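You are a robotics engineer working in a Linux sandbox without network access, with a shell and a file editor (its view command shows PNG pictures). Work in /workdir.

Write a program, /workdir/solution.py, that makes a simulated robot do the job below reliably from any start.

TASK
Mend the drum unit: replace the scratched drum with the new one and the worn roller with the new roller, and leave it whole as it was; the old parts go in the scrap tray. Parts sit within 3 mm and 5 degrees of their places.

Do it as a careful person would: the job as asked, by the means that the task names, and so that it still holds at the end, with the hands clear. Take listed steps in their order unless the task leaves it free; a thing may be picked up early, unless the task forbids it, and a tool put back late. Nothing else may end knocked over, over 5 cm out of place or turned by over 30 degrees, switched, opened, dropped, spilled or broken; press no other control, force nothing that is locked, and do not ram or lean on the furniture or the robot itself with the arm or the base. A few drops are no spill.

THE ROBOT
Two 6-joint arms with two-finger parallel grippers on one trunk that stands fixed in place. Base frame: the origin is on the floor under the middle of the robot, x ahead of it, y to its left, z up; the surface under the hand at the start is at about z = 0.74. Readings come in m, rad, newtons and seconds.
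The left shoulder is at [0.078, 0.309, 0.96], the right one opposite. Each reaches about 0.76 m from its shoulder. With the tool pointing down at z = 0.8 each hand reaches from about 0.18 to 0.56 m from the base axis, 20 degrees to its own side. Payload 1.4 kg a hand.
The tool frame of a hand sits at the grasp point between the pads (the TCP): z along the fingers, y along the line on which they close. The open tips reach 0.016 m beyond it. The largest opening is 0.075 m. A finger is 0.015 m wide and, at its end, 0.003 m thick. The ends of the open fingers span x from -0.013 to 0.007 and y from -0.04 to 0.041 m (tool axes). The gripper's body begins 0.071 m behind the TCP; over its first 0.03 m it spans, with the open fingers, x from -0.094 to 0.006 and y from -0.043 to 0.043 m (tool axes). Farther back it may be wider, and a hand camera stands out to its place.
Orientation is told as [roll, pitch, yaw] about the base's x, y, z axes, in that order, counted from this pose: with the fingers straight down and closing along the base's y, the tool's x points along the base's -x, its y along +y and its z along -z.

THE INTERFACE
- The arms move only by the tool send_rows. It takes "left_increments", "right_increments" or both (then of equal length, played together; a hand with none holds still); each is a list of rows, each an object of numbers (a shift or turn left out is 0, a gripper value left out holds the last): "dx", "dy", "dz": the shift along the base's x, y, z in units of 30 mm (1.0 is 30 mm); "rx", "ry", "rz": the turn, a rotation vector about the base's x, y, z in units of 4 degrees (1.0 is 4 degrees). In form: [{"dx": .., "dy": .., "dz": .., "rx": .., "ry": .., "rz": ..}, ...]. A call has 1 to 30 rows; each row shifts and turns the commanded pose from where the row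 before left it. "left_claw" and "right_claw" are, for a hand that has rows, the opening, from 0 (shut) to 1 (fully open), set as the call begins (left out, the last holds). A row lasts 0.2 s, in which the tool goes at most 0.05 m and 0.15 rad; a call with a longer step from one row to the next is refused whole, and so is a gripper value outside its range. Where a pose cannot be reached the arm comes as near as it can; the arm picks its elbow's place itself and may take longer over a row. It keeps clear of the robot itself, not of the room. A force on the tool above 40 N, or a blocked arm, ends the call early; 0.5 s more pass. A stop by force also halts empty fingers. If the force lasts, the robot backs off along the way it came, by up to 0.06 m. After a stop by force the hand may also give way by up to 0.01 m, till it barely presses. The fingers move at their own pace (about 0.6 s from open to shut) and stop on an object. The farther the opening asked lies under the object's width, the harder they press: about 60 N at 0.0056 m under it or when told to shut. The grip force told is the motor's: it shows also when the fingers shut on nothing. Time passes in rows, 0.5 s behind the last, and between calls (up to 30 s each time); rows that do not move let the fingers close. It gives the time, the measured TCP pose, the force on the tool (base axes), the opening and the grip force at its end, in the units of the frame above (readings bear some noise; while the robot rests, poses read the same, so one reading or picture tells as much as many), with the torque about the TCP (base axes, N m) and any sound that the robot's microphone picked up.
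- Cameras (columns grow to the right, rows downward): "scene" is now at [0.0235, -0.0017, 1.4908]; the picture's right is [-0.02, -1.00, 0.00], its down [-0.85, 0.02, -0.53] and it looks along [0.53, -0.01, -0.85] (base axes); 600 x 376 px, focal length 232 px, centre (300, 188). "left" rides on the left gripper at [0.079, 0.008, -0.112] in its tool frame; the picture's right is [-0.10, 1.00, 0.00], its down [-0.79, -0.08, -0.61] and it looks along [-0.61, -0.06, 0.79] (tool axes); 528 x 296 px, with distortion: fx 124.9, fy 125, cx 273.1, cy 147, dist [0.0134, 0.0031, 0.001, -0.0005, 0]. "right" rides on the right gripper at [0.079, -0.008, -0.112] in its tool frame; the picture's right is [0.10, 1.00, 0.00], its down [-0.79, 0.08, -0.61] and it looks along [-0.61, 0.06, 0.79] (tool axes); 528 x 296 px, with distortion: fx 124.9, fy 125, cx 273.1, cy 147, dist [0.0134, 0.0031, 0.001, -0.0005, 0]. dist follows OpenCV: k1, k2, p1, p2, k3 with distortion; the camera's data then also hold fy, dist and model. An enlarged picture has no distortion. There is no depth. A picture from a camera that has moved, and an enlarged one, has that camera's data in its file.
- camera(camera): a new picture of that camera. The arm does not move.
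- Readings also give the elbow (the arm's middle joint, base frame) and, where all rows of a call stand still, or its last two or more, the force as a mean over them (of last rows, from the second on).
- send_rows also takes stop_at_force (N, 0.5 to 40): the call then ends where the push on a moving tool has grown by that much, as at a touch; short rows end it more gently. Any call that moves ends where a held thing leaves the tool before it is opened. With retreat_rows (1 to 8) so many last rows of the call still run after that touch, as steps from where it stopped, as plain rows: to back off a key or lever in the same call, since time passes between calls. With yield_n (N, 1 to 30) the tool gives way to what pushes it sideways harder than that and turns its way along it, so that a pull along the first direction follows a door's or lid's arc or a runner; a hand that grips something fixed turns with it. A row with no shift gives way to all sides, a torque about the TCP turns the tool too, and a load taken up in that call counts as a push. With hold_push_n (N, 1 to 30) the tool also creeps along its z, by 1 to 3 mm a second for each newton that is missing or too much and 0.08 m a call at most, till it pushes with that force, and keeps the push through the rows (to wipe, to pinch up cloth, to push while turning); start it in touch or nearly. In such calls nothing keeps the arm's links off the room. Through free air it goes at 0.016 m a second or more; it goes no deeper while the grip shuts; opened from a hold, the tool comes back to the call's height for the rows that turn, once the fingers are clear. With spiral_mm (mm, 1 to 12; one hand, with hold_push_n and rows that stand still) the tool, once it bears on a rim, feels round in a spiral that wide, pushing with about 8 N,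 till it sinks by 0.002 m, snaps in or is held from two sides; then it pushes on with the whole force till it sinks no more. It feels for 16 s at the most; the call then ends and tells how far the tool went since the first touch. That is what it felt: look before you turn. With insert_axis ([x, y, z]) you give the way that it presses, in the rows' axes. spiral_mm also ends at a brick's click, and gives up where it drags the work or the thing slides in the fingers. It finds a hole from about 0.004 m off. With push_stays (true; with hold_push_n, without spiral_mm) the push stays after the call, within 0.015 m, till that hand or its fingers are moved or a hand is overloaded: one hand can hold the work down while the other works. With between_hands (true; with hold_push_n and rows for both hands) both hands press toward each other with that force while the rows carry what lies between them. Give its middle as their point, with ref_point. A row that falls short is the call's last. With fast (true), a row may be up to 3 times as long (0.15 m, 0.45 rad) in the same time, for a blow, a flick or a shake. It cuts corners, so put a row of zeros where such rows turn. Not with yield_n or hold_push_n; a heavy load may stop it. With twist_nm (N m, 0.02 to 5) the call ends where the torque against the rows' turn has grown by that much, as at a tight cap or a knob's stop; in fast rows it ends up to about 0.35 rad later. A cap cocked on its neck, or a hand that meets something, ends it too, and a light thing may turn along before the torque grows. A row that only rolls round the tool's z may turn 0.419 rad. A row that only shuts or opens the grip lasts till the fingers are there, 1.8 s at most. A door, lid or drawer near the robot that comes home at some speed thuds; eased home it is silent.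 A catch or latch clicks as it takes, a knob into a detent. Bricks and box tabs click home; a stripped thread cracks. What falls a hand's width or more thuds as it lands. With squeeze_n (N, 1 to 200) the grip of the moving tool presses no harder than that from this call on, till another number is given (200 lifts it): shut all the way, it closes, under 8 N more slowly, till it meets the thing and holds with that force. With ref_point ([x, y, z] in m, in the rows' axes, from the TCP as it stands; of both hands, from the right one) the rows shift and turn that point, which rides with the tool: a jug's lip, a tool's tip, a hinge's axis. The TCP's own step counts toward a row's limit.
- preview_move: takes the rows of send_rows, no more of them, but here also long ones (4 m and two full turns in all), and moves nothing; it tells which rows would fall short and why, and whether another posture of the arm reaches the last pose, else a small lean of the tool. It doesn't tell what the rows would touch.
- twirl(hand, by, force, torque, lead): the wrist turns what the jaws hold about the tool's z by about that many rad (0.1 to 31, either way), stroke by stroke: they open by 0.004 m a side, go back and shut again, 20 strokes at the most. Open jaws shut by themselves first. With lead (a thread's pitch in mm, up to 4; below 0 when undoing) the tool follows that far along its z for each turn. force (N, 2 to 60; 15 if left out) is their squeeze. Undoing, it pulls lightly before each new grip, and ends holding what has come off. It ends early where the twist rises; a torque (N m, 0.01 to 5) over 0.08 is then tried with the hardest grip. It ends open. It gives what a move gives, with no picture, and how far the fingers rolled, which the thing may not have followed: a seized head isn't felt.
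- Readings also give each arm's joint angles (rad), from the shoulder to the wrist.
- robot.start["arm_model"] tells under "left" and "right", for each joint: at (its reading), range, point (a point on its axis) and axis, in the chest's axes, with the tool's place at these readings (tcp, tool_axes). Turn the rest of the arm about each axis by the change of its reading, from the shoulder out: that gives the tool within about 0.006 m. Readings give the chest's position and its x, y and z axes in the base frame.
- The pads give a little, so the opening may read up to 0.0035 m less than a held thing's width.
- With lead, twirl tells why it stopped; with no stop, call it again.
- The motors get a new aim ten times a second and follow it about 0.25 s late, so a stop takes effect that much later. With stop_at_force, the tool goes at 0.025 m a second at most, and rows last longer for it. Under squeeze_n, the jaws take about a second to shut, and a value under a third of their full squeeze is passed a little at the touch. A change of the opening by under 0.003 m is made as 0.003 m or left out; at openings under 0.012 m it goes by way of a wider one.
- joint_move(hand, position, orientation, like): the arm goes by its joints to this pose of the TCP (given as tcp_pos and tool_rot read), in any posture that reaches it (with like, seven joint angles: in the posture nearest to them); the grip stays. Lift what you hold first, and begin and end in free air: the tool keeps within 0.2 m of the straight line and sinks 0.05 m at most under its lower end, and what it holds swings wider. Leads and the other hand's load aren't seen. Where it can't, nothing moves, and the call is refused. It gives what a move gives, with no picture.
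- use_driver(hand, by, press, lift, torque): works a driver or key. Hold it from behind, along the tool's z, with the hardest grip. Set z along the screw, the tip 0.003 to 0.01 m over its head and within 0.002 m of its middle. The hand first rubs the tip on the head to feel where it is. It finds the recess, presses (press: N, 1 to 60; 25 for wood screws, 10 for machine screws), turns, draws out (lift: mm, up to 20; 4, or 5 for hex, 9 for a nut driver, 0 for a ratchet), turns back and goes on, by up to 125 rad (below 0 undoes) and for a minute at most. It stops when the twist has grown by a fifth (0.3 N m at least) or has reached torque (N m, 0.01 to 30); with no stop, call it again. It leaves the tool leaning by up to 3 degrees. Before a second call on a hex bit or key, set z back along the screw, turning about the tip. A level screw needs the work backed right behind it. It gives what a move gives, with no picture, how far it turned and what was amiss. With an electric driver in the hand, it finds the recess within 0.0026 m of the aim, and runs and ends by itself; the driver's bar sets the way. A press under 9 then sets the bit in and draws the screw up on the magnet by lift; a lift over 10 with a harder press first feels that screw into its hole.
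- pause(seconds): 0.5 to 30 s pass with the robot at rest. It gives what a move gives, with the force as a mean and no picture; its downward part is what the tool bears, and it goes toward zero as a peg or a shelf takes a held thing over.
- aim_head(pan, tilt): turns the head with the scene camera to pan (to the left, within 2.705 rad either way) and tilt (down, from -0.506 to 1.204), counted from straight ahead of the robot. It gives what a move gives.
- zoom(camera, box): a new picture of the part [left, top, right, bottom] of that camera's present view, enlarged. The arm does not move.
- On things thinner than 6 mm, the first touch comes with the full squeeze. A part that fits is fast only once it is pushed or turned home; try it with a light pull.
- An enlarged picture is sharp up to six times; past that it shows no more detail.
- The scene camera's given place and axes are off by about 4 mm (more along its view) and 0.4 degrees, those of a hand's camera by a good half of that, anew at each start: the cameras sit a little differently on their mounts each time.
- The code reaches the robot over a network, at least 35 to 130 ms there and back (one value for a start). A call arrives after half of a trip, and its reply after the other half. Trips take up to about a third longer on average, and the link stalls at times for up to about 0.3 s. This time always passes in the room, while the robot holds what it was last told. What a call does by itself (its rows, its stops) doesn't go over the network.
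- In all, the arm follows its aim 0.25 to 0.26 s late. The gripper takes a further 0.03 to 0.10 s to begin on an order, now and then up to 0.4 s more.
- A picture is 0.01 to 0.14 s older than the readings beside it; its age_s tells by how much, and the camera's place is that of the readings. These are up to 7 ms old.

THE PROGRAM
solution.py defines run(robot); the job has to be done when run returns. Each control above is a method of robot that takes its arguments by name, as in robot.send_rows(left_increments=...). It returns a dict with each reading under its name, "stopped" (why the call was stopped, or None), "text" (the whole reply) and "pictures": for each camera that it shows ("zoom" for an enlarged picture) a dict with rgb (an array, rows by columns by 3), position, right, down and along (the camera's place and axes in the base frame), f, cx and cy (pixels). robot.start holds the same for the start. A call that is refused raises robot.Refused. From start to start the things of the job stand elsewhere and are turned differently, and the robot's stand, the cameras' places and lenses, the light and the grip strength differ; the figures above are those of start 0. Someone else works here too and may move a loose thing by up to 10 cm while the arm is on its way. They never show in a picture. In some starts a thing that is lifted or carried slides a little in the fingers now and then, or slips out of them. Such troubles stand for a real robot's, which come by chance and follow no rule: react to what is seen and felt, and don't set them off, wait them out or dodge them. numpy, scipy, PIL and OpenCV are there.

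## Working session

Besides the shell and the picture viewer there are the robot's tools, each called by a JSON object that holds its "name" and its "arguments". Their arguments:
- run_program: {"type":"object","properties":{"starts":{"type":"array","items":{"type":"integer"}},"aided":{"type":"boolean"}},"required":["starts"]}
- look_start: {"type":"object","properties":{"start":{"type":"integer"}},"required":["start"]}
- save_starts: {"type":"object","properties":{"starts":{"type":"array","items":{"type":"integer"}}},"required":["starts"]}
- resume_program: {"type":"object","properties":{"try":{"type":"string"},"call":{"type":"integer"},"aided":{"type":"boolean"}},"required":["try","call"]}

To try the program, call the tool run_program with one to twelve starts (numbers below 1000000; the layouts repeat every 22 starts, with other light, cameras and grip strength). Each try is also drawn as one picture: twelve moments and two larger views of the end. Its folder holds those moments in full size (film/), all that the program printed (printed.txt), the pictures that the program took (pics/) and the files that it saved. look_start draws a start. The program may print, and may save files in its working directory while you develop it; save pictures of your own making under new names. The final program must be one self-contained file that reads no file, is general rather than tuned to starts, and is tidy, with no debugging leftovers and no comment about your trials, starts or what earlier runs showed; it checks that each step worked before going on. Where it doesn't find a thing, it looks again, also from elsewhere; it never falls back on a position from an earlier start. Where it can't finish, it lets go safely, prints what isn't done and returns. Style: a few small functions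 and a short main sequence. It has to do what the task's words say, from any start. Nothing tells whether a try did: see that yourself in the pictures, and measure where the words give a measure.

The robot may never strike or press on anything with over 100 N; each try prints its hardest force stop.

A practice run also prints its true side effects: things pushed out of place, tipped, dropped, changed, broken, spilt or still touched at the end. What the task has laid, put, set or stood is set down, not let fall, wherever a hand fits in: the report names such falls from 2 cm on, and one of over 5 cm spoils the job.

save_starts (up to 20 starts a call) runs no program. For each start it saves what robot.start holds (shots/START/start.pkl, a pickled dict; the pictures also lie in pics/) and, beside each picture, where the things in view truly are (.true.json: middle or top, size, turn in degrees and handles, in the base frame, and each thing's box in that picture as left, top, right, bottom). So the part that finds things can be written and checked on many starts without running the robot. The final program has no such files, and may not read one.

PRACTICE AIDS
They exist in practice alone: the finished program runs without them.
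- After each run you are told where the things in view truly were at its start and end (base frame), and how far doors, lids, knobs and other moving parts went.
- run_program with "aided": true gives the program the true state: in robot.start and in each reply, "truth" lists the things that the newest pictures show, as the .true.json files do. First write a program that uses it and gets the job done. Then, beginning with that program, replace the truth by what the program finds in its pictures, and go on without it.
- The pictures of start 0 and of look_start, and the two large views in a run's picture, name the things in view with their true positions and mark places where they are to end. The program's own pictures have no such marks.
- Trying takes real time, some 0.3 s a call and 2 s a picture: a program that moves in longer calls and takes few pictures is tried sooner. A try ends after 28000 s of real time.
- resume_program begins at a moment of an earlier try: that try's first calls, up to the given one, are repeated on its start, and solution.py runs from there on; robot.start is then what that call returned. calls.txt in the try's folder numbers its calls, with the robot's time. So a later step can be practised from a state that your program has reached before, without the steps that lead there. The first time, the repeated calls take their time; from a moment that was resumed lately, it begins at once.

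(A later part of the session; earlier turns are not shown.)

```bash
cd /workdir && cat src/c_vision.py src/d_arm.py
```

```text
# ---------------------------------------------------------------- fitting shapes to pictures

COLOURS = {'ground': (112, 114, 104), 'black': (38, 36, 38), 'rubber': (25, 24, 25), 'grey': (115, 112, 100),
           'white': (205, 198, 182), 'ivory': (190, 182, 165), 'bone': (190, 182, 165),
           'steel': (140, 128, 120), 'amber': (110, 85, 35), 'orange': (205, 105, 35),
           'teal': (25, 125, 100), 'moss': (50, 90, 75), 'red': (115, 35, 32)}
HUES = {'orange': (1, -0.3, -0.7), 'red': (1, -0.6, -0.6), 'teal': (-1, 0.65, 0.35), 'moss': (-1, 0.2, 0)}
PALE = {'ground', 'grey', 'ivory', 'bone', 'steel'}
EDGE_BIAS, EDGE_STEP, REACHES, VOTE_REACH = 2.0, 2.5, (8, 6, 4, 3, 2, 1.5, 1), 28


class View:
    """An undistorted picture and the body of the camera that took it."""

    def __init__(self, picture, camera):
        self.rgb, self.focal, self.camera = picture['rgb'], picture['f'], camera
        self.centre = np.array([picture['cx'], picture['cy']]) - 0.5
        self.size = np.array(self.rgb.shape[1::-1])
        self.image = cv2.GaussianBlur(self.rgb.astype(np.float32), (0, 0), 0.8)
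        self.edges = functools.cache(self.edges)

    def pixels(self, points):
        """Where points, given in the camera's frame, show."""
        return points[..., :2] / np.maximum(points[..., 2:], 0.1) * self.focal + self.centre

    def rays(self, pixels):
        return np.c_[(pixels - self.centre) / self.focal, np.ones(len(pixels))]

    def sample(self, pixels, image=None):
        pixels = pixels.astype(np.float32)
        return cv2.remap(self.image if image is None else image, pixels[..., 0], pixels[..., 1], cv2.INTER_LINEAR,
                         borderMode=cv2.BORDER_REPLICATE)

    def edges(self, way, red, green, blue, either, reach):
        """A map, at half size, of whether there is an edge within reach that faces a way and falls off along a colour."""
        shade = cv2.pyrDown(self.image @ np.float32((red, green, blue)))
        right, down = cv2.Sobel(shade, -1, 1, 0) / 8, cv2.Sobel(shade, -1, 0, 1) / 8
        slope, across = -np.cos(way) * right - np.sin(way) * down, np.sin(way) * right - np.cos(way) * down
        step = max(EDGE_STEP, 6 * np.median(abs(slope)))
        strength = np.tanh((((abs(slope) if either else slope) - 1.5 * abs(across)).clip(0) / step) ** 3)
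        return cv2.GaussianBlur(cv2.dilate(strength, np.ones((int(reach) | 1,) * 2)), (0, 0), reach / 3)

    def cover(self, bodies):
        """A mask of the pixels on or next to the bodies."""
        mask = np.zeros(self.size[::-1], np.uint8)
        for solid, frame in self.pieces(bodies):
            corners = np.clip(self.pixels(carry(frame, solid.corners)), -5000, 5000)
            cv2.fillConvexPoly(mask, cv2.convexHull(corners.round().astype(np.int32)), 1)
        return cv2.dilate(mask, np.ones((7, 7))) > 0

    def pieces(self, bodies):
        """The solids of the bodies, each with its pose in the camera's frame."""
        frames = [inv(self.camera.pose) @ body.pose for body in bodies]
        return [(solid, frame) for body, frame in zip(bodies, frames) for solid in body.solids]


def first_met(pieces, rays):
    """For each ray of a camera, the number of the nearest piece on it, or -1. The robot counts a little larger."""
    nearest, which = np.full(len(rays), np.inf), np.full(len(rays), -1)
    for number, (solid, frame) in enumerate(pieces):
        normals = solid.planes[:, :3] @ frame[:3, :3].T
        slopes = rays @ normals.T + 1e-12
        depths = (normals @ frame[:3, 3] - solid.planes[:, 3] + 2 * (solid.colour == 'robot')) / slopes
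        entry = np.where(slopes < 0, depths, 0).max(1)
        met = (entry > 0) & (entry < np.where(slopes > 0, depths, np.inf).min(1)) & (entry < nearest)
        nearest[met], which[met] = entry[met], number
    return which


def silhouette(view, solid, frame):
    """Points along a solid's outline in the camera's frame, and their outward normals in the picture."""
    facing = solid.sides @ inv(frame)[:, 3]
    starts, ends = carry(frame, solid.ends[facing[:, 0] * facing[:, 1] < 0]).transpose(1, 0, 2)
    lengths = norm(ends - starts, axis=1) * view.focal / np.maximum(np.minimum(starts, ends)[:, 2], 50)
    counts = np.clip(lengths / 4 + 0.5, 1, 120).astype(int)
    edge = np.repeat(np.arange(len(counts)), counts)
    along = (np.arange(len(edge)) - (np.cumsum(counts) - counts)[edge] + 0.5) / counts[edge]
    points = starts[edge] + (ends - starts)[edge] * along[:, None]
    normals = np.cross(starts, ends)[edge]
    normals = -np.sign(normals @ carry(frame, solid.corners.mean(0)))[:, None] * normals[:, :2]
    pixels = view.pixels(points)
    inside = (points[:, 2] > 20) & (pixels > 4).all(1) & (pixels < view.size - 5).all(1)
    return points[inside], (normals / norm(normals, axis=1)[:, None])[inside]


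def contrast(inner, outer):
    """The direction in colour along which one side of an edge stands out, and whether it may also go the other way."""
    step = np.subtract(COLOURS[inner], COLOURS[outer])
    for name, hue in HUES.items():
        if name in (inner, outer) and (name in ('orange', 'red') or 'black' not in (inner, outer)):
            step = np.multiply(hue, 1 if name == inner else -1)
            break
    either = {inner, outer} <= PALE or {inner, outer} == {'black', 'rubber'}
    return np.r_[np.ones(3) / 3 ** 0.5 if either else step / norm(step), either]


def outline(view, subjects, others):
    """The edges of the subjects that a view should show: their points, normals, contrasts and owners."""
    found = [silhouette(view, *piece) for piece in view.pieces(subjects)]
    piece = np.repeat(np.arange(len(found)), [len(points) for points, _ in found])
    points, normals = (np.vstack(part) for part in zip(*found))
    pieces = view.pieces([*subjects, *others])
    colours = np.array([solid.colour for solid, _ in pieces] + ['ground'])
    owners = np.array([number for number, body in enumerate(subjects) for _ in body.solids])
    pixels = np.vstack([view.pixels(points) + side * normals for side in (-2, 2)])
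    inner, outer = first_met(pieces, view.rays(pixels)).reshape(2, -1)
    shown = (inner == piece) & (colours[outer] != 'robot') & (colours[outer] != colours[piece])
    pairs = list(zip(colours[piece[shown]], colours[outer[shown]]))
    table = {pair: contrast(*pair) for pair in set(pairs)}
    return points[shown], normals[shown], np.array([table[pair] for pair in pairs]), owners[piece[shown]]


def find_edges(view, pixels, normals, contrasts, reach):
    """How far along each normal the picture's edge lies, and how strong it is."""
    offsets = np.arange(-reach - 1, reach + 1.01, 0.5)
    line = pixels[:, None] + offsets[None, :, None] * normals[:, None]
    across = (normals[:, ::-1] * [1, -1])[:, None]
    profile = sum(view.sample(line + side * across) for side in (-1.5, 0, 1.5)) / 3
    slope = np.einsum('nsc,nc->ns', profile[:, :-2] - profile[:, 2:], contrasts[:, :3])
    slope = np.where(contrasts[:, 3:], abs(slope), slope)
    peaks = (slope[:, 1:-1] >= slope[:, :-2]) & (slope[:, 1:-1] > slope[:, 2:])
    scores = peaks * slope[:, 1:-1] * np.exp(-0.5 * (offsets[2:-2] / (0.8 * reach)) ** 2)
    best = scores.argmax(1)
    before, peak, after = (slope[np.arange(len(best)), best + k] for k in range(3))
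    offset = offsets[best + 2] + 0.25 * (before - after) / np.minimum(before - 2 * peak + after, -1e-6)
    seen = scores.max(1) > 0
    return offset * seen, peak * seen


def pixel_slopes(view, points, normals, body):
    """How far edge points move along their normals as they follow a body's shifts and turns in its level axes."""
    frame = inv(view.camera.pose) @ level(body.pose)
    gradient = np.c_[normals, -(normals * points[:, :2]).sum(1) / points[:, 2]] * view.focal / points[:, 2:]
    gradient = gradient @ frame[:3, :3]
    return np.c_[gradient, np.cross(carry(inv(frame), points), gradient)]


def vote(view, subjects, others):
    """The level motion of the subjects that lays their outlines on the most edges; ends count as much as sides."""
    points, normals, contrasts, _ = outline(view, subjects, others)
    if len(points) < 8:
        return np.eye(4)
    frame = level(subjects[0].pose)
    slopes = pixel_slopes(view, points, normals, subjects[0])[:, :2] ** 2
    shares = np.cumsum((slopes / (1 + slopes.sum(0))).sum(1))
    picks, weights = np.unique(np.searchsorted(shares, np.linspace(0, shares[-1], 150)), return_counts=True)
    points, normals, contrasts = points[picks], normals[picks], contrasts[picks]
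    ways = np.round(np.arctan2(normals[:, 1], normals[:, 0]) / np.pi * 8) % 16 * np.pi / 8
    kinds, kind = np.unique(np.c_[ways, contrasts], axis=0, return_inverse=True)
    reach = round(7 * view.focal / np.median(points[:, 2]) + 0.5) / 5
    maps = np.array([view.edges(*kind, reach) for kind in kinds])
    shifts = np.array(list(itertools.product(*[np.linspace(-VOTE_REACH, VOTE_REACH, 21)] * 2, [0])))
    seen, results = inv(view.camera.pose) @ frame, []
    for angle in np.linspace(-12, 12, 25 if np.ptp(subjects[0].corners, axis=0).max() > 100 else 7):
        turned = carry(seen @ turn('z', angle) @ inv(seen), points)
        pixels = np.clip(view.pixels(turned + (shifts @ seen[:3, :3].T)[:, None]) / 2, 0, view.size / 2 - 1).astype(int)
        scores = maps[kind, pixels[..., 1], pixels[..., 0]] @ weights
        scores *= 1 - 0.03 * ((shifts / VOTE_REACH) ** 2).sum(1) - 0.03 * (angle / 12) ** 2
        results.append((scores.max(), pose(shifts[scores.argmax()]) @ turn('z', angle)))
    return frame @ max(results, key=lambda result: result[0])[1] @ inv(frame)


def fit(views, subjects, others, doubts, reaches=REACHES):
    """Move the bodies in doubt till the subjects' outlines lie on the edges in the views.

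    doubts gives for each such body how far it may be off along (mm) and about (degrees) its level axes.
    Each round looks for edges within the next of the reaches (mm), and allows for blur making a subject
    look thicker or thinner. The other bodies only hide things. Gives each subject's match: the share of
    its outline that was found at its ends or along its sides, whichever is less.
    """
    spread = (np.array(list(doubts.values())) * np.r_[1, 1, 1, np.radians([1, 1, 1])]).ravel() + 1e-6
    change = np.zeros(len(spread))
    for reach in reaches:
        matrix, vector, tally = np.diag(spread ** -2), -change / spread ** 2, np.zeros((len(subjects), 2, 2))
        for view in views:
            points, normals, contrasts, owners = outline(view, subjects, others)
            scale = view.focal / np.median(points[:, 2]) if len(points) else np.inf
            if reach * scale > 45:
                continue
            window = max(round(reach * scale), 3)
            offset, strength = find_edges(view, view.pixels(points), normals, contrasts, window)
            weight = (strength > 3) / (1 + (offset / (0.3 * window)) ** 2) ** 2 / (0.5 * window) ** 2
            slopes = np.hstack([pixel_slopes(view, points, normals, body) * np.array(
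                [subject.rides(body) - view.camera.rides(body) for subject in subjects])[owners, None]
                for body in doubts])
            matrix += slopes.T @ (slopes * weight[:, None])
            vector += slopes.T @ (offset * weight)
            for number, subject in enumerate(subjects):
                own = owners == number
                pull, total = slopes.T @ (own * weight), own @ weight + EDGE_BIAS ** -2
                bias = offset @ (own * weight) / total
                matrix -= np.outer(pull, pull) / total
                vector -= pull * bias
                found = own & (strength > 3) & (np.minimum(abs(offset), abs(offset - bias)) < max(1.5, 0.7 * scale))
                ways = pixel_slopes(view, points, normals, subject)[:, :2] ** 2
                tally[number] += np.array([found, own]) @ (ways / ways.sum(1)[:, None])
        step = np.linalg.solve(matrix, vector)
        change += step
        for body, part in zip(doubts, step.reshape(-1, 6)):
            axes = inv(body.pose) @ level(body.pose)
            body.local = body.local @ axes @ twist(part) @ inv(axes)
    return dict(zip(subjects, (tally[:, 0] / (tally[:, 1] + 3)).min(1)))


def evidence(view, subjects, others):
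    """By how much the outline of the subjects that lies on edges of a view outweighs the rest of it."""
    points, normals, contrasts, _ = outline(view, subjects, others)
    if not len(points):
        return 0
    scale = view.focal / np.median(points[:, 2])
    offset, strength = find_edges(view, view.pixels(points), normals, contrasts, max(round(1.2 * scale), 3))
    return (np.tanh((strength / 4) ** 2) * np.exp(-0.5 * (offset / max(1.5, 0.6 * scale)) ** 2) - 0.4).sum()


# ---------------------------------------------------------------- searching pictures

CELL = 2
GRID = np.stack(np.meshgrid(*(np.arange(-size, size, CELL) + middle for middle, size in zip(AREA_MIDDLE, AREA_EXTENT)),
                            indexing='ij'), -1).astype(float)


def cells(points):
    """The indices of points in a map of the work area."""
    found = np.clip(np.round((points[..., :2] - GRID[0, 0]) / CELL), 0, np.subtract(GRID.shape[:2], 1))
    return tuple(np.moveaxis(found.astype(int), -1, 0))


def top_view(view, image, height):
    """An image in a view's pixels as a map of a level plane over the work area."""
    return view.sample(view.pixels(carry(inv(view.camera.pose) @ shift(z=height), GRID @ np.eye(2, 3))), image)


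class Ground:
    """Maps of the table from an overview: how bright it is, where plain, and how far from the nearest thing or edge."""

    def __init__(self, view, right_end):
        self.view, image = view, top_view(view, view.image, TABLE)
        shade, window = np.log(cv2.GaussianBlur(image, (0, 0), 1.2) + 15), np.ones((5, 5))
        rough = (cv2.dilate(shade, window) - cv2.erode(shade, window)).max(-1) > 0.13
        self.brightness = image.mean(-1) / np.percentile(image.mean(-1), 75)
        self.plain = (self.brightness > 0.5) & (np.ptp(shade, axis=-1) < 0.5)
        free = np.pad(~rough & self.plain & (GRID > (215, right_end)).all(-1), 1).astype(np.uint8)
        self.room = CELL * cv2.distanceTransform(free, cv2.DIST_L2, 5)[1:-1, 1:-1]

    def change(self, view):
        """How much each pixel of a later overview differs."""
        return abs(np.log((view.image + 15) / (self.view.image + 15))).max(-1)


def likeness(image, colour):
    """How strongly each pixel leans towards a colour."""
    total = image.sum(-1) + 30
    if colour in HUES:
        return (image @ np.array(HUES[colour], np.float32)) / total
    return np.log(total) if colour == 'ivory' else -np.log(total)


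def bars(scores, length, width, count):
    """The best places (x, y, heading) for a bar that stands out from its surroundings in a map of scores."""
    long, wide, found = round(length / CELL), round(width / CELL), []
    side, band = int(np.hypot(*scores.shape)), max(3, wide // 2)
    for angle in np.arange(0, 180, max(3, 400 / length)):
        warp = cv2.getRotationMatrix2D((scores.shape[1] / 2, scores.shape[0] / 2), -angle, 1)
        warp[:, 2] += (side - np.array(scores.shape[::-1])) / 2
        turned = cv2.warpAffine(scores, warp, (side, side), borderMode=cv2.BORDER_REPLICATE)
        along, across = cv2.blur(turned, (band, long)), cv2.blur(turned, (wide, band))
        flanks = np.maximum(*(np.roll(along, way * ((wide + band) // 2 + 2), 1) for way in (-1, 1)))
        ends = np.maximum(*(np.roll(across, way * ((long + band) // 2 + 2), 0) for way in (-1, 1)))
        response = cv2.blur(turned, (wide, long)) - 0.75 * flanks - 0.25 * ends
        rows, columns = np.nonzero(response == cv2.dilate(response, np.ones((long | 1, 2 * wide + 1))))
        spots = np.c_[columns, rows, np.ones(len(rows))] @ cv2.invertAffineTransform(warp).T
        found += [(response[row, column], *(GRID[0, 0] + spot[::-1] * CELL), angle)
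                  for row, column, spot in zip(rows, columns, spots)
                  if (spot > 0).all() and (spot < scores.shape[::-1]).all()]
    best = []
    for _, x, y, angle in sorted(found, reverse=True):
        if len(best) < count and all(np.hypot(x - other[0], y - other[1]) > max(width, length / 6) for other in best):
            best.append((x, y, angle))
    return best


# ---------------------------------------------------------------- the arms

def finger(side, sections, colour):
    """A finger from its cross-sections (z, back edge, thickness)."""
    return [Solid([(x, side * y, z) for z, back, thick in pair for x in (back, 7.3) for y in (0, thick)], colour)
            for pair in zip(sections, sections[1:])]


FINGER_SECTIONS = (16, -4, 2.8), (-6, -22, 6.9), (-45, -56, 22), (-71, -82, 28)
FINGERS = {side: finger(side, FINGER_SECTIONS, 'robot') for side in (-1, 1)}
PALM = [block((-94, 7), (-45, 45), (-101, -60), 'robot'), block((-80, -8), (-36, 36), (-205, -100), 'robot'),
        block((74, 104), (-22, 22), (-138, -108), 'robot'), block((-8, 75), (-12, 12), (-130, -116), 'robot')]
FINGER_SKIN, PALM_SKIN = skin(FINGERS[1], 5), skin(PALM, 12)
HAND_SKIN = np.vstack([(0, 0, 16), PALM_SKIN])
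UPPER_ARM, FOREARM, WRIST = 264.0, 252.2, 74.0
LINKS = [block((-40, length + 40), (-40, 40), (-40, 40), 'robot') for length in (UPPER_ARM, FOREARM, WRIST)]
LINK_SKINS = [skin([link], 20) for link in LINKS]
TOOL, PINCH = shift(44, 0, 166.3), np.array([0, 0, 12])
JOINT_LIMITS = np.array([(-2.5, 2.5), (-3.1, 0.48), (0.26, 2.8), (-1.29, 1.77), (-1.53, 1.53), (-2.05, 2.05)])
STIFFNESS = np.array([230, 280, 180, 12, 12, 13]) * 1000
STILL = np.zeros(6)
DETOURS = [pose(carry(turn('z', way), (90, 0, 20))) for way in range(0, 360, 45)]


def as_rows(steps):
    return [dict(zip(('dx', 'dy', 'dz', 'rx', 'ry', 'rz'), [*step[:3] / 30, *np.degrees(step[3:]) / 4]))
            for step in steps]


def thinned(path):
    return [path[round(index)] for index in np.linspace(0, len(path) - 1, 20)]


def is_passable(robot, paths):
    """Whether the robot would let its arms follow these paths together."""
    rows = {f'{arm.name}_increments': as_rows(map(between, path, path[1:])) for arm, path in paths.items()}
    return 'would fall short' not in robot.preview_move(**rows)['text']


def camera_pose(picture):
    axes = Rotation.from_matrix(np.c_[picture['right'], picture['down'], picture['along']])
    return pose(np.array(picture['position']) * 1000, axes.as_matrix())


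class Arm:
    """One arm. Its hand is where the motors say, corrected by what its camera has shown."""

    def __init__(self, robot, name, readings):
        self.robot, self.name, self.readings = robot, name, readings
        self.side = 1 if name == 'left' else -1
        self.base = np.array(readings['chest position']) * 1000 + (60, 300 * self.side, 0)
        self.home = shift(250, 420 * self.side, 980) @ DOWN
        self.place_error, self.joint_error = np.zeros(3), np.zeros(6)
        self.aim, self.snapped = self.told, False
        self.other = self.load = self.pinched = self.touch = None
        self.hand = Body(PALM, self.told)
        self.camera = Body([], inv(self.told) @ camera_pose(robot.start['pictures'][name]), self.hand)

    def read(self, what):
        return self.readings[f'{self.name}_{what}']

    @property
    def told(self):
        axes = Rotation.from_euler('xyz', self.read('tool_rot')).as_matrix()
        return pose(np.array(self.read('tcp_pos')) * 1000, axes) @ DOWN

    @property
    def pose(self):
        return pose(self.place_error) @ self.forward(self.joints(self.told) + self.joint_error)

    @property
    def gap(self):
        return self.read('finger_gap') * 1000

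    def learn(self):
        """Correct the readings so that they give the hand's fitted pose."""
        for _ in range(3):
            joints = self.joints(self.told) + self.joint_error
            turns = [between(self.forward(joints), self.forward(joints + 0.01 * row))[3:] for row in np.eye(6)[3:]]
            self.joint_error[3:] += 0.01 * np.linalg.solve(np.transpose(turns), between(self.pose, self.hand.pose)[3:])
            self.place_error += between(self.pose, self.hand.pose)[:3]

    def hold(self, part):
        part.attach(self.hand)
        self.load, self.pinched = part, carry(inv(part.local), PINCH)

    def centre_load(self):
        """A load may turn about the pads, but it is taken to stay between them."""
        self.load.local = pose(PINCH - carry(self.load.local, self.pinched)) @ self.load.local

    def joints(self, target):
        """The six joint angles that reach a pose."""
        x, y, z = target[:3, 3] - target[:3, :3] @ TOOL[:3, 3] - self.base
        swing = np.arctan2(y, x)
        ahead, aside = np.array([[x, y], [-y, x]]) / np.hypot(x, y) @ target[:2, :3]
        pitch = np.arctan2(-target[2, 2], ahead[2])
        out, down = np.hypot(x, y) - 20 - WRIST * np.cos(pitch), -z - WRIST * np.sin(pitch)
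        stretch = (out ** 2 + down ** 2 - UPPER_ARM ** 2 - FOREARM ** 2) / (2 * UPPER_ARM * FOREARM)
        bend = np.arccos(max(min(stretch, 1), -1))
        lift = np.arctan2(down, out) - np.arctan2(FOREARM * np.sin(bend), UPPER_ARM + FOREARM * np.cos(bend))
        return np.array([swing, lift, bend, pitch - lift - bend, np.arcsin(aside[2]), np.arctan2(*aside[:2])])

    def frames(self, joints):
        """The poses of the three links and of the tool."""
        swing, lift, bend, pitch, side, roll = np.degrees(joints)
        upper = pose(self.base) @ turn('z', swing) @ shift(20) @ turn('y', lift)
        fore = upper @ shift(UPPER_ARM) @ turn('y', bend)
        wrist = fore @ shift(FOREARM) @ turn('y', pitch)
        return upper, fore, wrist, wrist @ shift(WRIST) @ turn('z', side) @ turn('y', 90) @ turn('z', roll) @ TOOL

    def forward(self, joints):
        return self.frames(joints)[-1]

    def motors(self, target):
        """What the motors read with the hand truly at a pose."""
        return self.joints(pose(-self.place_error) @ target) - self.joint_error

    def margin(self, target):
        """How far (rad) the joints stay from their limits at a pose."""
        joints = self.motors(target)
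        stretch = 1.6 * (np.cos(JOINT_LIMITS[2, 0]) - np.cos(joints[2]))
        return min((joints - JOINT_LIMITS[:, 0]).min(), (JOINT_LIMITS[:, 1] - joints).min(), stretch)

    def bodies(self, frame=None):
        """The palm, fingers and links, as they are or with the hand at another pose."""
        hand = self.hand if frame is None else Body(PALM, frame)
        return [hand, *(Body(solids, shift(y=side * self.gap / 2), hand) for side, solids in FINGERS.items()),
                *(Body([solid], link) for solid, link in zip(LINKS, self.frames(self.joints(hand.pose))))]

    def skin(self, frame):
        """Points on the palm and links with the hand at a pose."""
        links = zip(self.frames(self.joints(frame)), LINK_SKINS)
        return np.vstack([carry(frame, PALM_SKIN), *(carry(*link) for link in list(links)[1:])])

    def send(self, steps, gap=None, **options):
        """Play steps of the tool and note what came of them; tells if all were played."""
        if gap is not None:
            options[self.name + '_claw'] = float(np.clip(gap / 75, 0, 1))
        for first in range(0, len(steps), 30):
            batch = steps[first:first + 30]
            reply = self.robot.send_rows(**{self.name + '_increments': as_rows(batch)}, **options)
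            self.readings.update(reply)
            sounds = re.findall(r'\b(snap|pop)\b', reply['text'])
            self.snapped = sounds[-1] == 'snap' if sounds else self.snapped
            short = re.search(r'out of reach\D*(\d+)', reply['text'])
            played = batch[:int(short[1]) - 1] if short else batch
            self.aim = self.told if reply['stopped'] else moved(self.aim, sum(played, STILL))
            if short or reply['stopped']:
                break
        self.hand.local = self.pose
        if self.load and self.gap < 5:
            part, self.load = self.load, None
            part.lose()
            raise Trouble(f'the {part.name} slipped out')
        return not (short or reply['stopped'])

    def way(self, target):
        return between(self.told, self.forward(self.motors(target)))

    def step(self, change, pace=25, after=(), **options):
        """Move straight by a shift and turn, at most pace mm a row."""
        change = np.r_[change, STILL][:6]
        count = int(max(norm(change[:3]) / pace, norm(change[3:]) / 0.12)) + 1
        return self.send([change / count] * count + list(after), **options)

    def go(self, target, **options):
        return self.step(self.way(target), **options)

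    def settle(self, target, tolerance=0.7, **options):
        """Move to a pose and nudge the arm, which friction holds back, till it is there."""
        self.go(target, **options)
        for nudge in range(7):
            error = self.way(target)
            if norm(error * (1, 1, 0.5, 80, 80, 80)) < tolerance or self.force() > 8:
                break
            if norm(error[:3]) > (15 if nudge else 30):
                raise Trouble('the arm was held up')
            self.step(0.8 * error, after=[STILL])
        self.aim = self.told

    def route(self, stops, load=HAND_SKIN):
        """A path through stops on which all joints turn evenly, but that the load's points (tool frame) do not dip."""
        path = [self.told]
        for stop in stops:
            start, end = self.joints(path[-1]), self.motors(stop)
            leg = [self.forward(joints) for joints in np.linspace(start, end, int(abs(end - start).max() / 0.06) + 2)]
            lowest = np.array([carry(frame, load)[:, 2].min() for frame in leg])
            leg = [shift(z=dip) @ frame for dip, frame in zip(np.maximum(min(lowest[[0, -1]]) - lowest, 0), leg)]
            path += [self.forward(np.clip(self.joints(frame), *JOINT_LIMITS.T)) for frame in leg[1:]]
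        return path

    def crowding(self, path, load):
        """A cost for how near a path comes to the other arm and its load."""
        bodies = self.other.bodies() + [self.other.load] * bool(self.other.load)
        skins = (np.vstack([self.skin(frame), carry(frame, load)]) for frame in path)
        return sum(max(80 - min(body.distance(points) for body in bodies), 0) ** 3 for points in skins)

    def travel(self, target, load=HAND_SKIN, **options):
        """Move to a pose, by a detour if that keeps better clear of the other arm."""
        paths = [self.route([target], load)]
        if self.crowding(paths[0], load):
            vias = [detour @ end for end in (self.pose, target) for detour in DETOURS]
            paths += [self.route([via, target], load) for via in vias if self.margin(via) > 0.05]
            paths.sort(key=lambda path: self.crowding(path, load))
            paths = [next((path for path in paths if is_passable(self.robot, {self: thinned(path)})), paths[0])]
        self.send(list(map(between, paths[0], paths[0][1:])), **options)

    def bearing(self, frame, force):
        """Where the soft joints must be aimed for the fingertips, at a pose, to bear straight down with a force."""
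        joints = self.joints(frame)
        heights = np.array([carry(self.forward(joints + row), (0, 0, 14))[2] for row in np.eye(7, 6, -1) / 1000])
        return self.forward(joints - force * 1000 * (heights[1:] - heights[0]) / STIFFNESS)

    def press(self, force):
        """Go down till something is met, and bear on it with a force or till it snaps home."""
        for _ in range(8):
            if self.force() > 4:
                break
            self.step([0, 0, -2], after=[STILL] * 2)
        self.touch, load = shift(z=1.5) @ self.aim, self.force()
        while 4 < self.force() < force - 3 and load < 1.4 * force and not self.snapped:
            load += np.clip(0.6 * (force - self.force()), 3, 6)
            if not self.step(between(self.aim, self.bearing(self.told, load)), pace=4, after=[STILL] * 2):
                break

    def ease(self, rest=0):
        """Take back a press, but for a rest (mm)."""
        if self.touch is not None:
            way = between(self.aim, self.touch)
            self.step(way * max(1 - rest / norm(way[:3]), 0), pace=6)
        self.touch = None

    def grip(self, gap, **options):
        return self.send([STILL], gap, **options)

    def force(self):
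        """The upward force on the tool."""
        return self.read('wrist_force')[2]
```

```bash
cd /workdir && cat src/e_bench.py src/f_plan.py
```

```text
# ---------------------------------------------------------------- knowing where things are

HAND_WINDOW = np.array([[-1.3, -1.18], [1.3, 0.28]])
SLIDES, LEVEL, FALLEN = (8, 8, 0, 0, 0, 6), (8, 8, 6, 0, 0, 6), (8, 8, 6, 10, 10, 6)
STANDS, RESTS, HELD = (8, 8, 1, 1, 1, 6), (8, 8, 8, 0, 0.5, 4), (1.5, 1.5, 2, 2, 2, 2)
HAND_BY_UNIT, HAND_BY_PART = (6, 6, 6, 3, 3, 3), (2, 2, 3, 0.5, 0.5, 0.5)
SEEN, SURE = 0.45, 0.72
RACK = 12

Sighting = namedtuple('Sighting', 'weight match pose askew')


def box_points(middle, extent, height=TABLE):
    return np.array([(*np.add(middle, np.multiply(extent, signs)), height)
                     for signs in itertools.product((-1, 1), repeat=2)])


class Bench:
    """The robot, the things of the job and the ways of looking at them."""

    def __init__(self, robot):
        self.robot, self.lenses = robot, robot.start['pictures']
        readings = dict(robot.start)
        self.arms = [Arm(robot, name, readings) for name in ('left', 'right')]
        self.arms[0].other, self.arms[1].other = self.arms[::-1]
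        self.scene, self.scene_doubt, self.grounds, self.tried = None, (0, 0, 6, 0.2, 0.2, 0.2), [], Counter()
        self.housing, self.tray = Thing('housing', HOUSING), Thing('scrap tray', TRAY)
        self.guard, self.clips = guard_part(), [clip_part(-1), clip_part(1)]
        self.old_drum, self.new_drum = drum_part('scratched drum', 'moss'), drum_part('new drum', 'teal')
        self.worn_roller, self.new_roller = roller_part('worn roller', 'grey'), roller_part('new roller', 'rubber')
        self.parts = [self.guard, *self.clips, self.old_drum, self.worn_roller, self.new_drum, self.new_roller]
        for part in self.parts[:-2]:
            part.parent, part.local, part.known = self.housing, part.seat, True

    def besides(self, *things):
        """The other things whose poses are known."""
        return [other for other in (self.housing, self.tray, *self.parts) if other.known and other not in things]

    def group(self, thing):
        """A thing with all that is fixed to it."""
        root = self.housing if thing.rides(self.housing) else thing
        return [root, *(other for other in self.besides(root) if other.rides(root))]

    def others(self, subjects):
        """All that may hide the subjects."""
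        return self.besides(*subjects) + [body for arm in self.arms for body in arm.bodies()]

    def view(self, arm, points):
        """An enlarged picture of points, from an arm's camera or else from the head."""
        name, camera = (arm.name, arm.camera) if arm else ('scene', self.scene)
        lens = self.lenses[name]
        centre, size = np.array([lens['cx'], lens['cy']]), np.array(lens['rgb'].shape[1::-1])
        local = carry(inv(camera.pose), points)
        rays = local[:, :2] / np.maximum(local[:, 2:], 1)
        pixels = np.clip((np.clip(rays, *HAND_WINDOW) if arm else rays) * lens['f'] + centre, 0, size)
        span = np.clip((np.ptp(pixels, axis=0) / size).max(), 1 / 6, 1) * size
        corner = np.clip((pixels.max(0) + pixels.min(0) - span) / 2, 0, size - span)
        box = [round(edge) for edge in (*corner, *(corner + span))]
        return View(self.robot.zoom(camera=name, box=box)['pictures']['zoom'], camera)

    def overview(self, arm=None):
        return self.view(arm, box_points(AREA_MIDDLE, AREA_EXTENT))

    def view_of(self, arm, bodies, border):
        corners = np.vstack([body.corners for body in bodies])
        return self.view(arm, np.vstack([corners + way * border for way in (*np.eye(3)[:2], *-np.eye(3)[:2])]))

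    def map_ground(self):
        """Take a new overview of the table; the first one is kept too."""
        self.grounds = [Ground(self.overview(), self.tray.corners[:, 1].min()), *self.grounds[-1:]]

    def seek(self, views, subjects, doubts):
        """Fit the bodies in doubt, if need be after a vote on the first; they stay put unless the first subject shows.

        Gives that subject's match.
        """
        start, results = [body.local for body in doubts], []
        group, mover = self.group(subjects[0]), next(iter(doubts))
        for voting, reaches in ((False, REACHES), (True, REACHES[2:]), (True, REACHES)):
            if voting:
                motion = vote(views[0], group, self.others(group))
                mover.local = (motion if mover is group[0] else inv(motion)) @ mover.local
            match = fit(views, subjects, self.others(subjects), doubts, reaches)[subjects[0]]
            results.append((match, [body.local for body in doubts]))
            for body, local in zip(doubts, start):
                body.local = local
            if match > SURE:
                break
        match, fitted = max(results, key=lambda result: result[0])
        for body, local in zip(doubts, fitted if match > SEEN else start):
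            body.local = local
        return match

    def look(self, arm, thing, detail=None):
        """Fit how the hand stands to a thing and how its load sits in it; tells if the thing is there."""
        group = self.group(thing)
        root, subjects = group[0], group + [arm.load] * bool(arm.load)
        views = [self.view_of(arm, group, 20)]
        if root in (self.housing, self.tray):
            views.append(self.view_of(None, subjects, 20))
            self.seek(views[1:], group, {root: SLIDES})
            doubts = {arm.hand: HAND_BY_UNIT, root: SLIDES}
        else:
            doubts = {root: root.doubt(FALLEN) if root.askew else RESTS if root.round else STANDS, arm.hand: HAND_BY_PART}
        if detail is not None and (root is self.housing or root.round):
            views.append(self.view(arm, box_points(detail[:2], (25, 25), detail[2])))
        if arm.load:
            arm.centre_load()
            doubts[arm.load] = HELD
        match = self.seek(views, subjects, doubts)
        arm.learn()
        return match > SEEN

    def inspect(self, arm):
        """Fit how an arm's load sits in its hand."""
        arm.centre_load()
        part, before = arm.load, arm.load.local
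        if fit([self.view_of(arm, [part], 15)], [part], self.others([part]), {part: HELD}, REACHES[1:])[part] < SEEN:
            part.local = before

    def watch(self, thing, arm=None, least=SEEN):
        """Fit a thing, about where it was, in a close picture from the head or an arm; tells if it is there."""
        group = self.group(thing)
        doubts = {thing: RESTS if thing.round else LEVEL if arm else SLIDES, self.scene: self.scene_doubt}
        return self.seek([self.view_of(arm, group, 25)], group, doubts) > least

    def spot(self, thing):
        """Where on the table the head sees a thing, and the heading of its length."""
        eye, middle = self.scene.pose[:3, 3], thing.corners.mean(0)
        return *(middle + (middle - eye) * thing.height() / (eye - middle)[2])[:2], heading(thing.pose)

    def spots(self, thing, arm):
        """Spots at which a thing may lie: where it was, where the table has changed and where its colour shows."""
        marker, view = self.guard if self.guard.rides(thing) else thing, self.overview(arm)
        solid = marker.solids[0]
        length, width, _ = solid.high - solid.low
        height = carry(thing.rests[0] @ inv(thing.pose), marker.corners)[:, 2].mean() + 6 * thing.round
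        changes = [] if arm or solid.colour in HUES else [ground.change(view) for ground in self.grounds]
        taken = view.cover(self.others([self.housing, self.tray, *self.group(thing)]) if changes else self.twins(thing))
        taken[[0, -1]] = taken[:, [0, -1]] = True
        found = [self.spot(thing)] * bool(self.grounds)
        for scores in (*changes, likeness(view.image, solid.colour)):
            found += bars(top_view(view, np.where(taken, np.median(scores), scores), TABLE + height), length, width, 4)
        return found

    def twins(self, thing):
        """The things that a thing may be mistaken for."""
        return [other for other in self.besides(thing) if other.solids is thing.solids or other.round and thing.round]

    def attitudes(self, thing):
        """Lots of ways (height, tilt, roll) for a thing to lie, to be tried in turn: on the table or its rack, or askew."""
        proper, heights = [(0, 0, 0), *[(RACK, 0, 0)] * thing.round], range(4, 70, 12)
        if thing in self.clips:
            return [proper + [(height, 0, 0) for height in heights]]
        askew = itertools.product(heights, range(-12, 13, 6), (0,) if thing.round else (-30, 0, 30))
        return [proper, list(askew)] if thing in self.parts else [proper]

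    def guesses(self, thing, spot, attitudes):
        """Poses in which a thing may lie on the head's line of sight to a spot, and whether each is askew."""
        eye = self.scene.pose[:3, 3]
        turns = range(0, 360, 20) if thing in self.clips else (0,) if thing.round else (0, 180)
        for (height, tilt, roll), extra, rest in itertools.product(attitudes, turns, thing.rests):
            place = shift(*(spot[:2] + (eye[:2] - spot[:2]) * height / (eye[2] - TABLE)), TABLE + height)
            yield place @ turn('z', spot[2] + extra) @ turn('y', tilt) @ turn('x', roll) @ rest, height not in (0, RACK)

    def sight(self, view, thing, guess, askew):
        """What a view tells of a thing near a guessed pose. One that lies free on the table counts as likelier."""
        group, start = self.group(thing), thing.local
        thing.local, others = guess, self.others(group)
        thing.local = vote(view, group, others) @ guess
        match = fit([view], group, others, {thing: thing.doubt(FALLEN if askew else LEVEL)}, REACHES[2:])[thing]
        own = view.cover([thing])
        weight = evidence(view, group, others) * (1 + match) / 2
        weight *= (own & ~view.cover(self.twins(thing))).sum() > 0.3 * own.sum()
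        fitted, height = thing.local, thing.height()
        thing.local = shift(z=-height) @ fitted
        touches = thing in self.parts and thing.gap_to(self.besides(thing)) == 0
        if askew or touches or thing in self.parts and height > (3 if thing.round else 9):
            thing.local = shift(z=max(-height, 0)) @ fitted
            weight *= 1 if thing.round and not askew else 0.88 - abs(height) / 1000
        sighting, thing.local = Sighting(weight, match, thing.local, askew), start
        return sighting

    def best_sighting(self, thing, arm, spot, attitudes):
        """The likeliest pose of a thing near a spot, and the view that shows it."""
        guesses = list(self.guesses(thing, spot, attitudes))
        view = self.view_of(arm, [Body(body.solids, guess @ inv(thing.pose) @ body.pose)
                                  for guess, _ in (guesses[0], guesses[-1]) for body in self.group(thing)], 35)
        return max((self.sight(view, thing, *guess) for guess in guesses), key=lambda found: found.weight), view

    def search(self, thing, arm=None):
        """Look for a thing all over the table, from the head or from an arm; tells if it was found."""
        start, sightings = thing.local, []
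        for attitudes, spot in itertools.product(self.attitudes(thing), self.spots(thing, arm)):
            sightings.append(self.best_sighting(thing, arm, spot, attitudes)[0])
            sightings.sort(key=lambda sighting: -sighting.weight)
            if sightings[0].match > SURE and sightings[0].weight > 10:
                break
        for weight, _, thing.local, thing.askew in sightings[:2]:
            if weight > 5 and self.watch(thing, arm, SEEN + 0.1):
                thing.known = True
                return True
        thing.local = start
        return False

    def lies(self, part):
        """Whether the head's camera sees a loose part where and how it was left."""
        if not part.known or part.parent or not self.watch(part):
            return False
        if part.round:
            return True
        best, view = self.best_sighting(part, None, self.spot(part), [(0, 0, 0)])
        return 1.25 * evidence(view, [part], self.others([part])) > best.weight

    def seated(self, part):
        """Whether the head's camera sees a part in its seat; if so, it is taken to be there."""
        if any(other.parent is self.housing and (other.seat == part.seat).all() for other in self.twins(part)):
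            return False
        before, part.parent, part.local = (part.parent, part.local), self.housing, part.seat
        view = self.view_of(None, [part], 15)
        match = fit([view], [part], self.others([part]), {part: (1, 1, 1, 1, 1, 1)}, REACHES[2:])[part]
        there = match > (0.2 if part.round else 0.5) and self.misfit(part, part.seat).max() < 5
        part.parent, part.local = (self.housing, part.seat) if there else before
        part.known |= there
        return there

    def misfit(self, part, seat):
        """How far the ends of a part are from those of a seat, along the housing's axes."""
        ends = np.array([part.solids[0].low, part.solids[0].high]) * (1, not part.round, 0)
        return abs(carry(inv(self.housing.pose) @ part.pose, ends) - carry(seat, ends)).max(0)

    def align_camera(self, arm):
        """Find where a hand's camera sits on its mount from how it sees the open fingertips."""
        tips, roots = ([Body(finger(side, sections, colour), shift(y=side * arm.gap / 2), arm.hand) for side in (-1, 1)]
                       for sections, colour in ((FINGER_SECTIONS[:2], 'black'), (FINGER_SECTIONS[1:], 'robot')))
        before = arm.camera.local
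        matches = fit([self.view_of(arm, tips, 8)], tips, roots, {arm.camera: (3, 3, 5, 0, 0, 0)})
        if min(matches.values()) < 0.45:
            arm.camera.local = before
            return False
        return True


# ---------------------------------------------------------------- choosing hands and grips

HOVER = 55
HOLD_FORCE, PULL_FORCE, PUSH_FORCE, UNIT_WEIGHT = 28, 9, 29, 5.5
EASY_LEANS, STEEP_LEANS = (-13, 43), (-53, 58)

Grip = namedtuple('Grip', 'frame width')
Plan = namedtuple('Plan', 'cost arm grip stance')
Hold = namedtuple('Hold', 'cost arm frame skin')
Place = namedtuple('Place', 'cost pose leans tilts force', defaults=(STEEP_LEANS, (), 0))


def tip_pose(lean, depth):
    """The tool leaning towards x, with the fingertips' lowest corner depth under the origin."""
    corner = max(7.3 * np.sin(np.radians(lean)), -4 * np.sin(np.radians(lean)))
    return turn('y', -lean) @ DOWN @ shift(-1.5, 0, (depth - 0.8 * corner) / np.cos(np.radians(lean)) - 16)


def finger_skin(frame, gap):
    return np.vstack([carry(frame, (FINGER_SKIN + (0, gap / 2, 0)) * (1, side, 1)) for side in (-1, 1)])


@functools.cache
def grips(part):
    """Ways to hold a part: the tool's pose in the part's frame and the width between the pads."""
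    found, body = [], Body(part.solids, np.eye(4))
    flips, leans = ((0,), range(-10, 45, 5)) if part.round else ((0, 180), range(-180, 180, 5))
    for site, flip, lean in itertools.product(part.sites, flips, leans):
        slant = (lean + 45) % 90 - 45
        frame = site.frame @ turn('z', flip) @ turn('y', slant - lean) @ tip_pose(slant, site.depth)
        if body.distance(finger_skin(frame, site.width + 12)) > 0.8 and body.distance(carry(frame, PALM_SKIN)) > 5:
            found.append(Grip(frame, site.width))
    return found


def stances(part, place, grip):
    """The poses in which a part fills a place or, once let go, sinks into it, each with a cost."""
    frame = place.pose
    if part.round:
        side = np.cross((0, 0, 1), frame[:3, 0])
        frame = pose(frame[:3, 3], np.c_[frame[:3, 0], side / norm(side), np.cross(frame[:3, 0], side / norm(side))])
        return [((roll / 40) ** 2, frame @ turn('z', flip) @ turn('x', roll))
                for flip in (0, 180) for roll in range(-40, 50, 10)]
    tilted = [(cost, frame @ tilt) for cost, tilt in place.tilts]
    return [(0, frame), *((cost, stance) for cost, stance in tilted if abs(stance[2] @ grip.frame[:, 1]) < 0.1)]


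def strain(arm, frame, force):
    """A cost for how near to its limits an arm works at a pose and above it, and how far it gives under a force."""
    margin = min(arm.margin(frame), arm.margin(shift(z=HOVER) @ frame))
    if margin < 0.1:
        return np.inf
    give = norm(between(frame, arm.bearing(frame, force))[:3]) if force else 0
    return 12 * max(0.4 - margin, 0) ** 2 + (give / 70) ** 2


def has_room(bench, arm, frame, gap, obstacles, play):
    """Whether the fingers, the palm and the links stay clear of the table and of what lies on it."""
    fingers, points = finger_skin(frame, gap), arm.skin(frame)
    low = points[points[:, 2] < TABLE + 35]
    return ((low[:, 2] > TABLE + 15).all() and (not len(low) or bench.grounds[0].plain[cells(low)].all())
            and fingers[:, 2].min() > TABLE - 2 + play and STAND.distance(points) > 5
            and all(body.distance(fingers) > play and body.distance(points) > 8 for body in obstacles))


def best_place(bench, arm, part, grip, places, play=0.8):
    """The cheapest of the places at which an arm can hold a part with a grip: the cost and the part's pose."""
    options = []
    for place in places:
        lean = np.degrees(np.arctan2(*-(place.pose @ grip.frame)[2, ::2]))
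        for cost, stance in stances(part, place, grip) if part.round or abs(lean) < 90 else ():
            frame = stance @ grip.frame
            lean = np.degrees(np.arctan2(*-frame[2, ::2]))
            if place.leans[0] < lean < place.leans[1] and abs(frame[2, 1]) < 0.7:
                cost += place.cost + ((lean - 8) / 50) ** 2 + (lean < EASY_LEANS[0]) + strain(arm, frame, place.force)
                options += [(cost, stance)] * bool(cost < np.inf)
    for cost, stance in sorted(options, key=lambda option: option[0])[:16]:
        if has_room(bench, arm, stance @ grip.frame, grip.width + 12, bench.besides(part), play):
            return cost, stance
    return np.inf, None


def kind(arm, frame):
    """What similar grips or holds have in common."""
    return arm, *frame[:3, 1].round()


def plans(bench, part, places):
    """Ways to take a part so that it can go to one of the places, best first."""
    found = []
    for arm, grip in itertools.product(bench.arms, grips(part)):
        taking, stance = best_place(bench, arm, part, grip, [Place(0, part.pose)])
        leaving, _ = best_place(bench, arm, part, grip, places if taking < np.inf else [])
        if leaving < np.inf:
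            narrow = grip.width < 15 and not part.round
            found.append(Plan(taking + leaving + 0.4 * narrow + bench.tried[kind(arm, grip.frame)], arm, grip, stance))
    return sorted(found, key=lambda plan: plan.cost)


def holds(part):
    """Ways to press on the hopper so that the housing stays down while a part is pulled: cost and tool pose."""
    for x, y in itertools.product((-117, -55, -25, 0, 25, 55, 117), (20, 33.5)):
        load = (HOLD_FORCE * np.array([x, y]) - PULL_FORCE * part.seat[:2, 3]) / (HOLD_FORCE + UNIT_WEIGHT - PULL_FORCE)
        tipping = (abs(load) / (139, 39)).max()
        if tipping < 1:
            for tilt, towards, spin in itertools.product((0, 12, 24, 36), range(0, 360, 45), range(0, 360, 45)):
                if tilt or not towards:
                    axes = turn('z', towards) @ turn('y', -tilt) @ turn('z', spin) @ DOWN
                    lowest = carry(axes, list(itertools.product((-4, 7.3), (-2.8, 2.8), [16])))
                    tip = lowest[lowest[:, 2] < lowest[:, 2].min() + 1].mean(0)
                    yield tipping ** 4 + (tilt / 60) ** 2, shift(x, y, 34.5) @ pose(-tip) @ axes


def usable_holds(bench, arm, part):
    """The holds that an arm has room for, each with points on the arm as it holds."""
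    for cost, hold in holds(part):
        there = shift(z=5) @ bench.housing.pose @ hold
        cost += strain(arm, there, HOLD_FORCE) + bench.tried[kind(arm, hold)]
        if cost < np.inf and has_room(bench, arm, there, 0, bench.besides(), play=3.5):
            if STAND.distance(arm.skin(arm.bearing(there, HOLD_FORCE + 6))) > 5:
                yield Hold(cost, arm, hold, np.vstack([arm.skin(there), carry(there, FINGER_SKIN)]))


def work_together(bench, plan, hold):
    """Whether one arm can pull at a part while the other holds the housing, with room to spare."""
    holding, pulling = bench.housing.pose @ hold.frame, plan.stance @ plan.grip.frame
    if any(body.distance(hold.skin) < 25 for rise in (0, HOVER) for body in plan.arm.bodies(shift(z=rise) @ pulling)):
        return False
    paths = {arm: thinned(arm.route([shift(z=HOVER) @ frame])) for arm, frame in ((hold.arm, holding), (plan.arm, pulling))}
    paths[hold.arm] += [hold.arm.bearing(hold.arm.forward(hold.arm.motors(holding)), HOLD_FORCE + 6)] * 3
    nearer = shift(y=-12 * plan.arm.side) @ plan.arm.forward(plan.arm.motors(pulling))
    paths[plan.arm] += [shift(z=rise) @ nearer for rise in (HOVER, HOVER / 2, 0)]
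    return is_passable(bench.robot, paths)


def plan_with_hold(bench, part, options):
    """The best plan for pulling a part, and the other arm's hold that keeps the housing down meanwhile."""
    usable = {arm: list(usable_holds(bench, arm, part)) for arm in bench.arms}
    pairs = [(plan, hold) for plan in options[:24] for hold in usable[plan.arm.other]]
    pairs.sort(key=lambda pair: pair[0].cost + pair[1].cost)
    return next((pair for pair in pairs if work_together(bench, *pair)), (None, None))


def table_places(bench, part, rest, count, spacing):
    """Free places on the table for a part to lie in a rest. Clips show best on dark ground."""
    ground, seat, found = bench.grounds[0], bench.housing.pose @ part.seat, []
    spots = GRID[::5, ::5][ground.room[::5, ::5] > 6]
    x, y = spots.T
    costs = (np.hypot(x - seat[0, 3], y - seat[1, 3]) / 500 + np.maximum(x - 480, 290 - x).clip(0) / 100
             + 2.5 * ground.brightness[cells(spots)] * (part in bench.clips))
    for turned in range(-180, 180, 15):
        rim = np.unique(np.round(carry(turn('z', heading(seat) + turned) @ rest, part.skin)[:, :2] / 4), axis=0) * 4
        room = ground.room[cells(spots[:, None] + rim)].min(1)
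        found.append(np.c_[costs + (45 - room).clip(0) / 25 + abs(turned) / 200, spots, 0 * x + turned][room > 6])
    found, places, tilts = np.vstack(found), [], [] if part.round else part.tilts(rest)
    while len(found) and len(places) < count:
        cost, *best = found[found[:, 0].argmin()]
        frame = shift(*best[:2], TABLE) @ turn('z', heading(seat) + best[2]) @ rest
        places.append(Place(cost, frame, STEEP_LEANS, tilts))
        found = found[norm((found[:, 1:] - best) * (1, 1, 1.7), axis=1) > spacing]
    return places


def parking_places(bench, part):
    return table_places(bench, part, part.rests[0], 60, 45)


def stopovers(bench, part, places):
    """Places on the table, in any rest, from which a hand can take a part to one of the places."""
    onward = [(best_place(bench, arm, part, grip, places)[0], arm, grip)
              for arm, grip in itertools.product(bench.arms, grips(part))]
    onward, found = sorted((way for way in onward if way[0] < np.inf), key=lambda way: way[0]), []
    for place in (place for rest in part.rests for place in table_places(bench, part, rest, 250, 65)):
        costs = (cost + best_place(bench, arm, part, grip, [Place(0, place.pose)])[0] for cost, arm, grip in onward)
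        cost = next((cost for cost in costs if cost < np.inf), None)
        if cost is not None:
            found.append(place._replace(cost=place.cost + cost))
    return found


def tray_places(bench, part):
    """Lanes along the scrap tray that are free for a rod."""
    lanes = [bench.tray.pose @ shift(0, y, 4) @ part.rests[0] for y in (-30, -20, 0, 20, 30)]
    gaps = [min([30] + [thing.distance(carry(lane, part.skin)) for thing in bench.besides(part, bench.tray)])
            for lane in lanes]
    return [Place(cost + (30 - gap) / 30, lane) for lane, gap, cost in zip(lanes, gaps, (0.1, 0, 0.6, 0, 0.1)) if gap > 3]


def seat_places(bench, part):
    turns = (0, 180) if part in bench.clips else (0,)
    return [Place(angle / 900, bench.housing.pose @ part.seat @ turn('z', angle), EASY_LEANS,
                  force=0 if part.round else PUSH_FORCE) for angle in turns]


def vantage(bench, x, y):
    """A free arm and a pose from which its camera looks down on a place."""
    options = []
    for arm, yaw, lean in itertools.product(bench.arms, range(-120, 121, 30), (0, 15, 30, 45)):
        frame = shift(x, y, TABLE) @ turn('z', yaw) @ turn('y', -lean) @ DOWN @ shift(-15, 0, -150 - lean / 2)
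        if not arm.load and STAND.distance(arm.skin(frame)) > 10 and arm.margin(frame) > 0.1:
            cost = 12 * max(0.4 - arm.margin(frame), 0) ** 2 + (lean / 40) ** 2 + abs(yaw) / 400
            options.append((cost + bench.tried[arm, yaw], arm, yaw, frame))
    if not options:
        raise Trouble('no hand can look there')
    _, arm, yaw, frame = min(options, key=lambda option: option[0])
    bench.tried[arm, yaw] += 1
    return arm, frame
```

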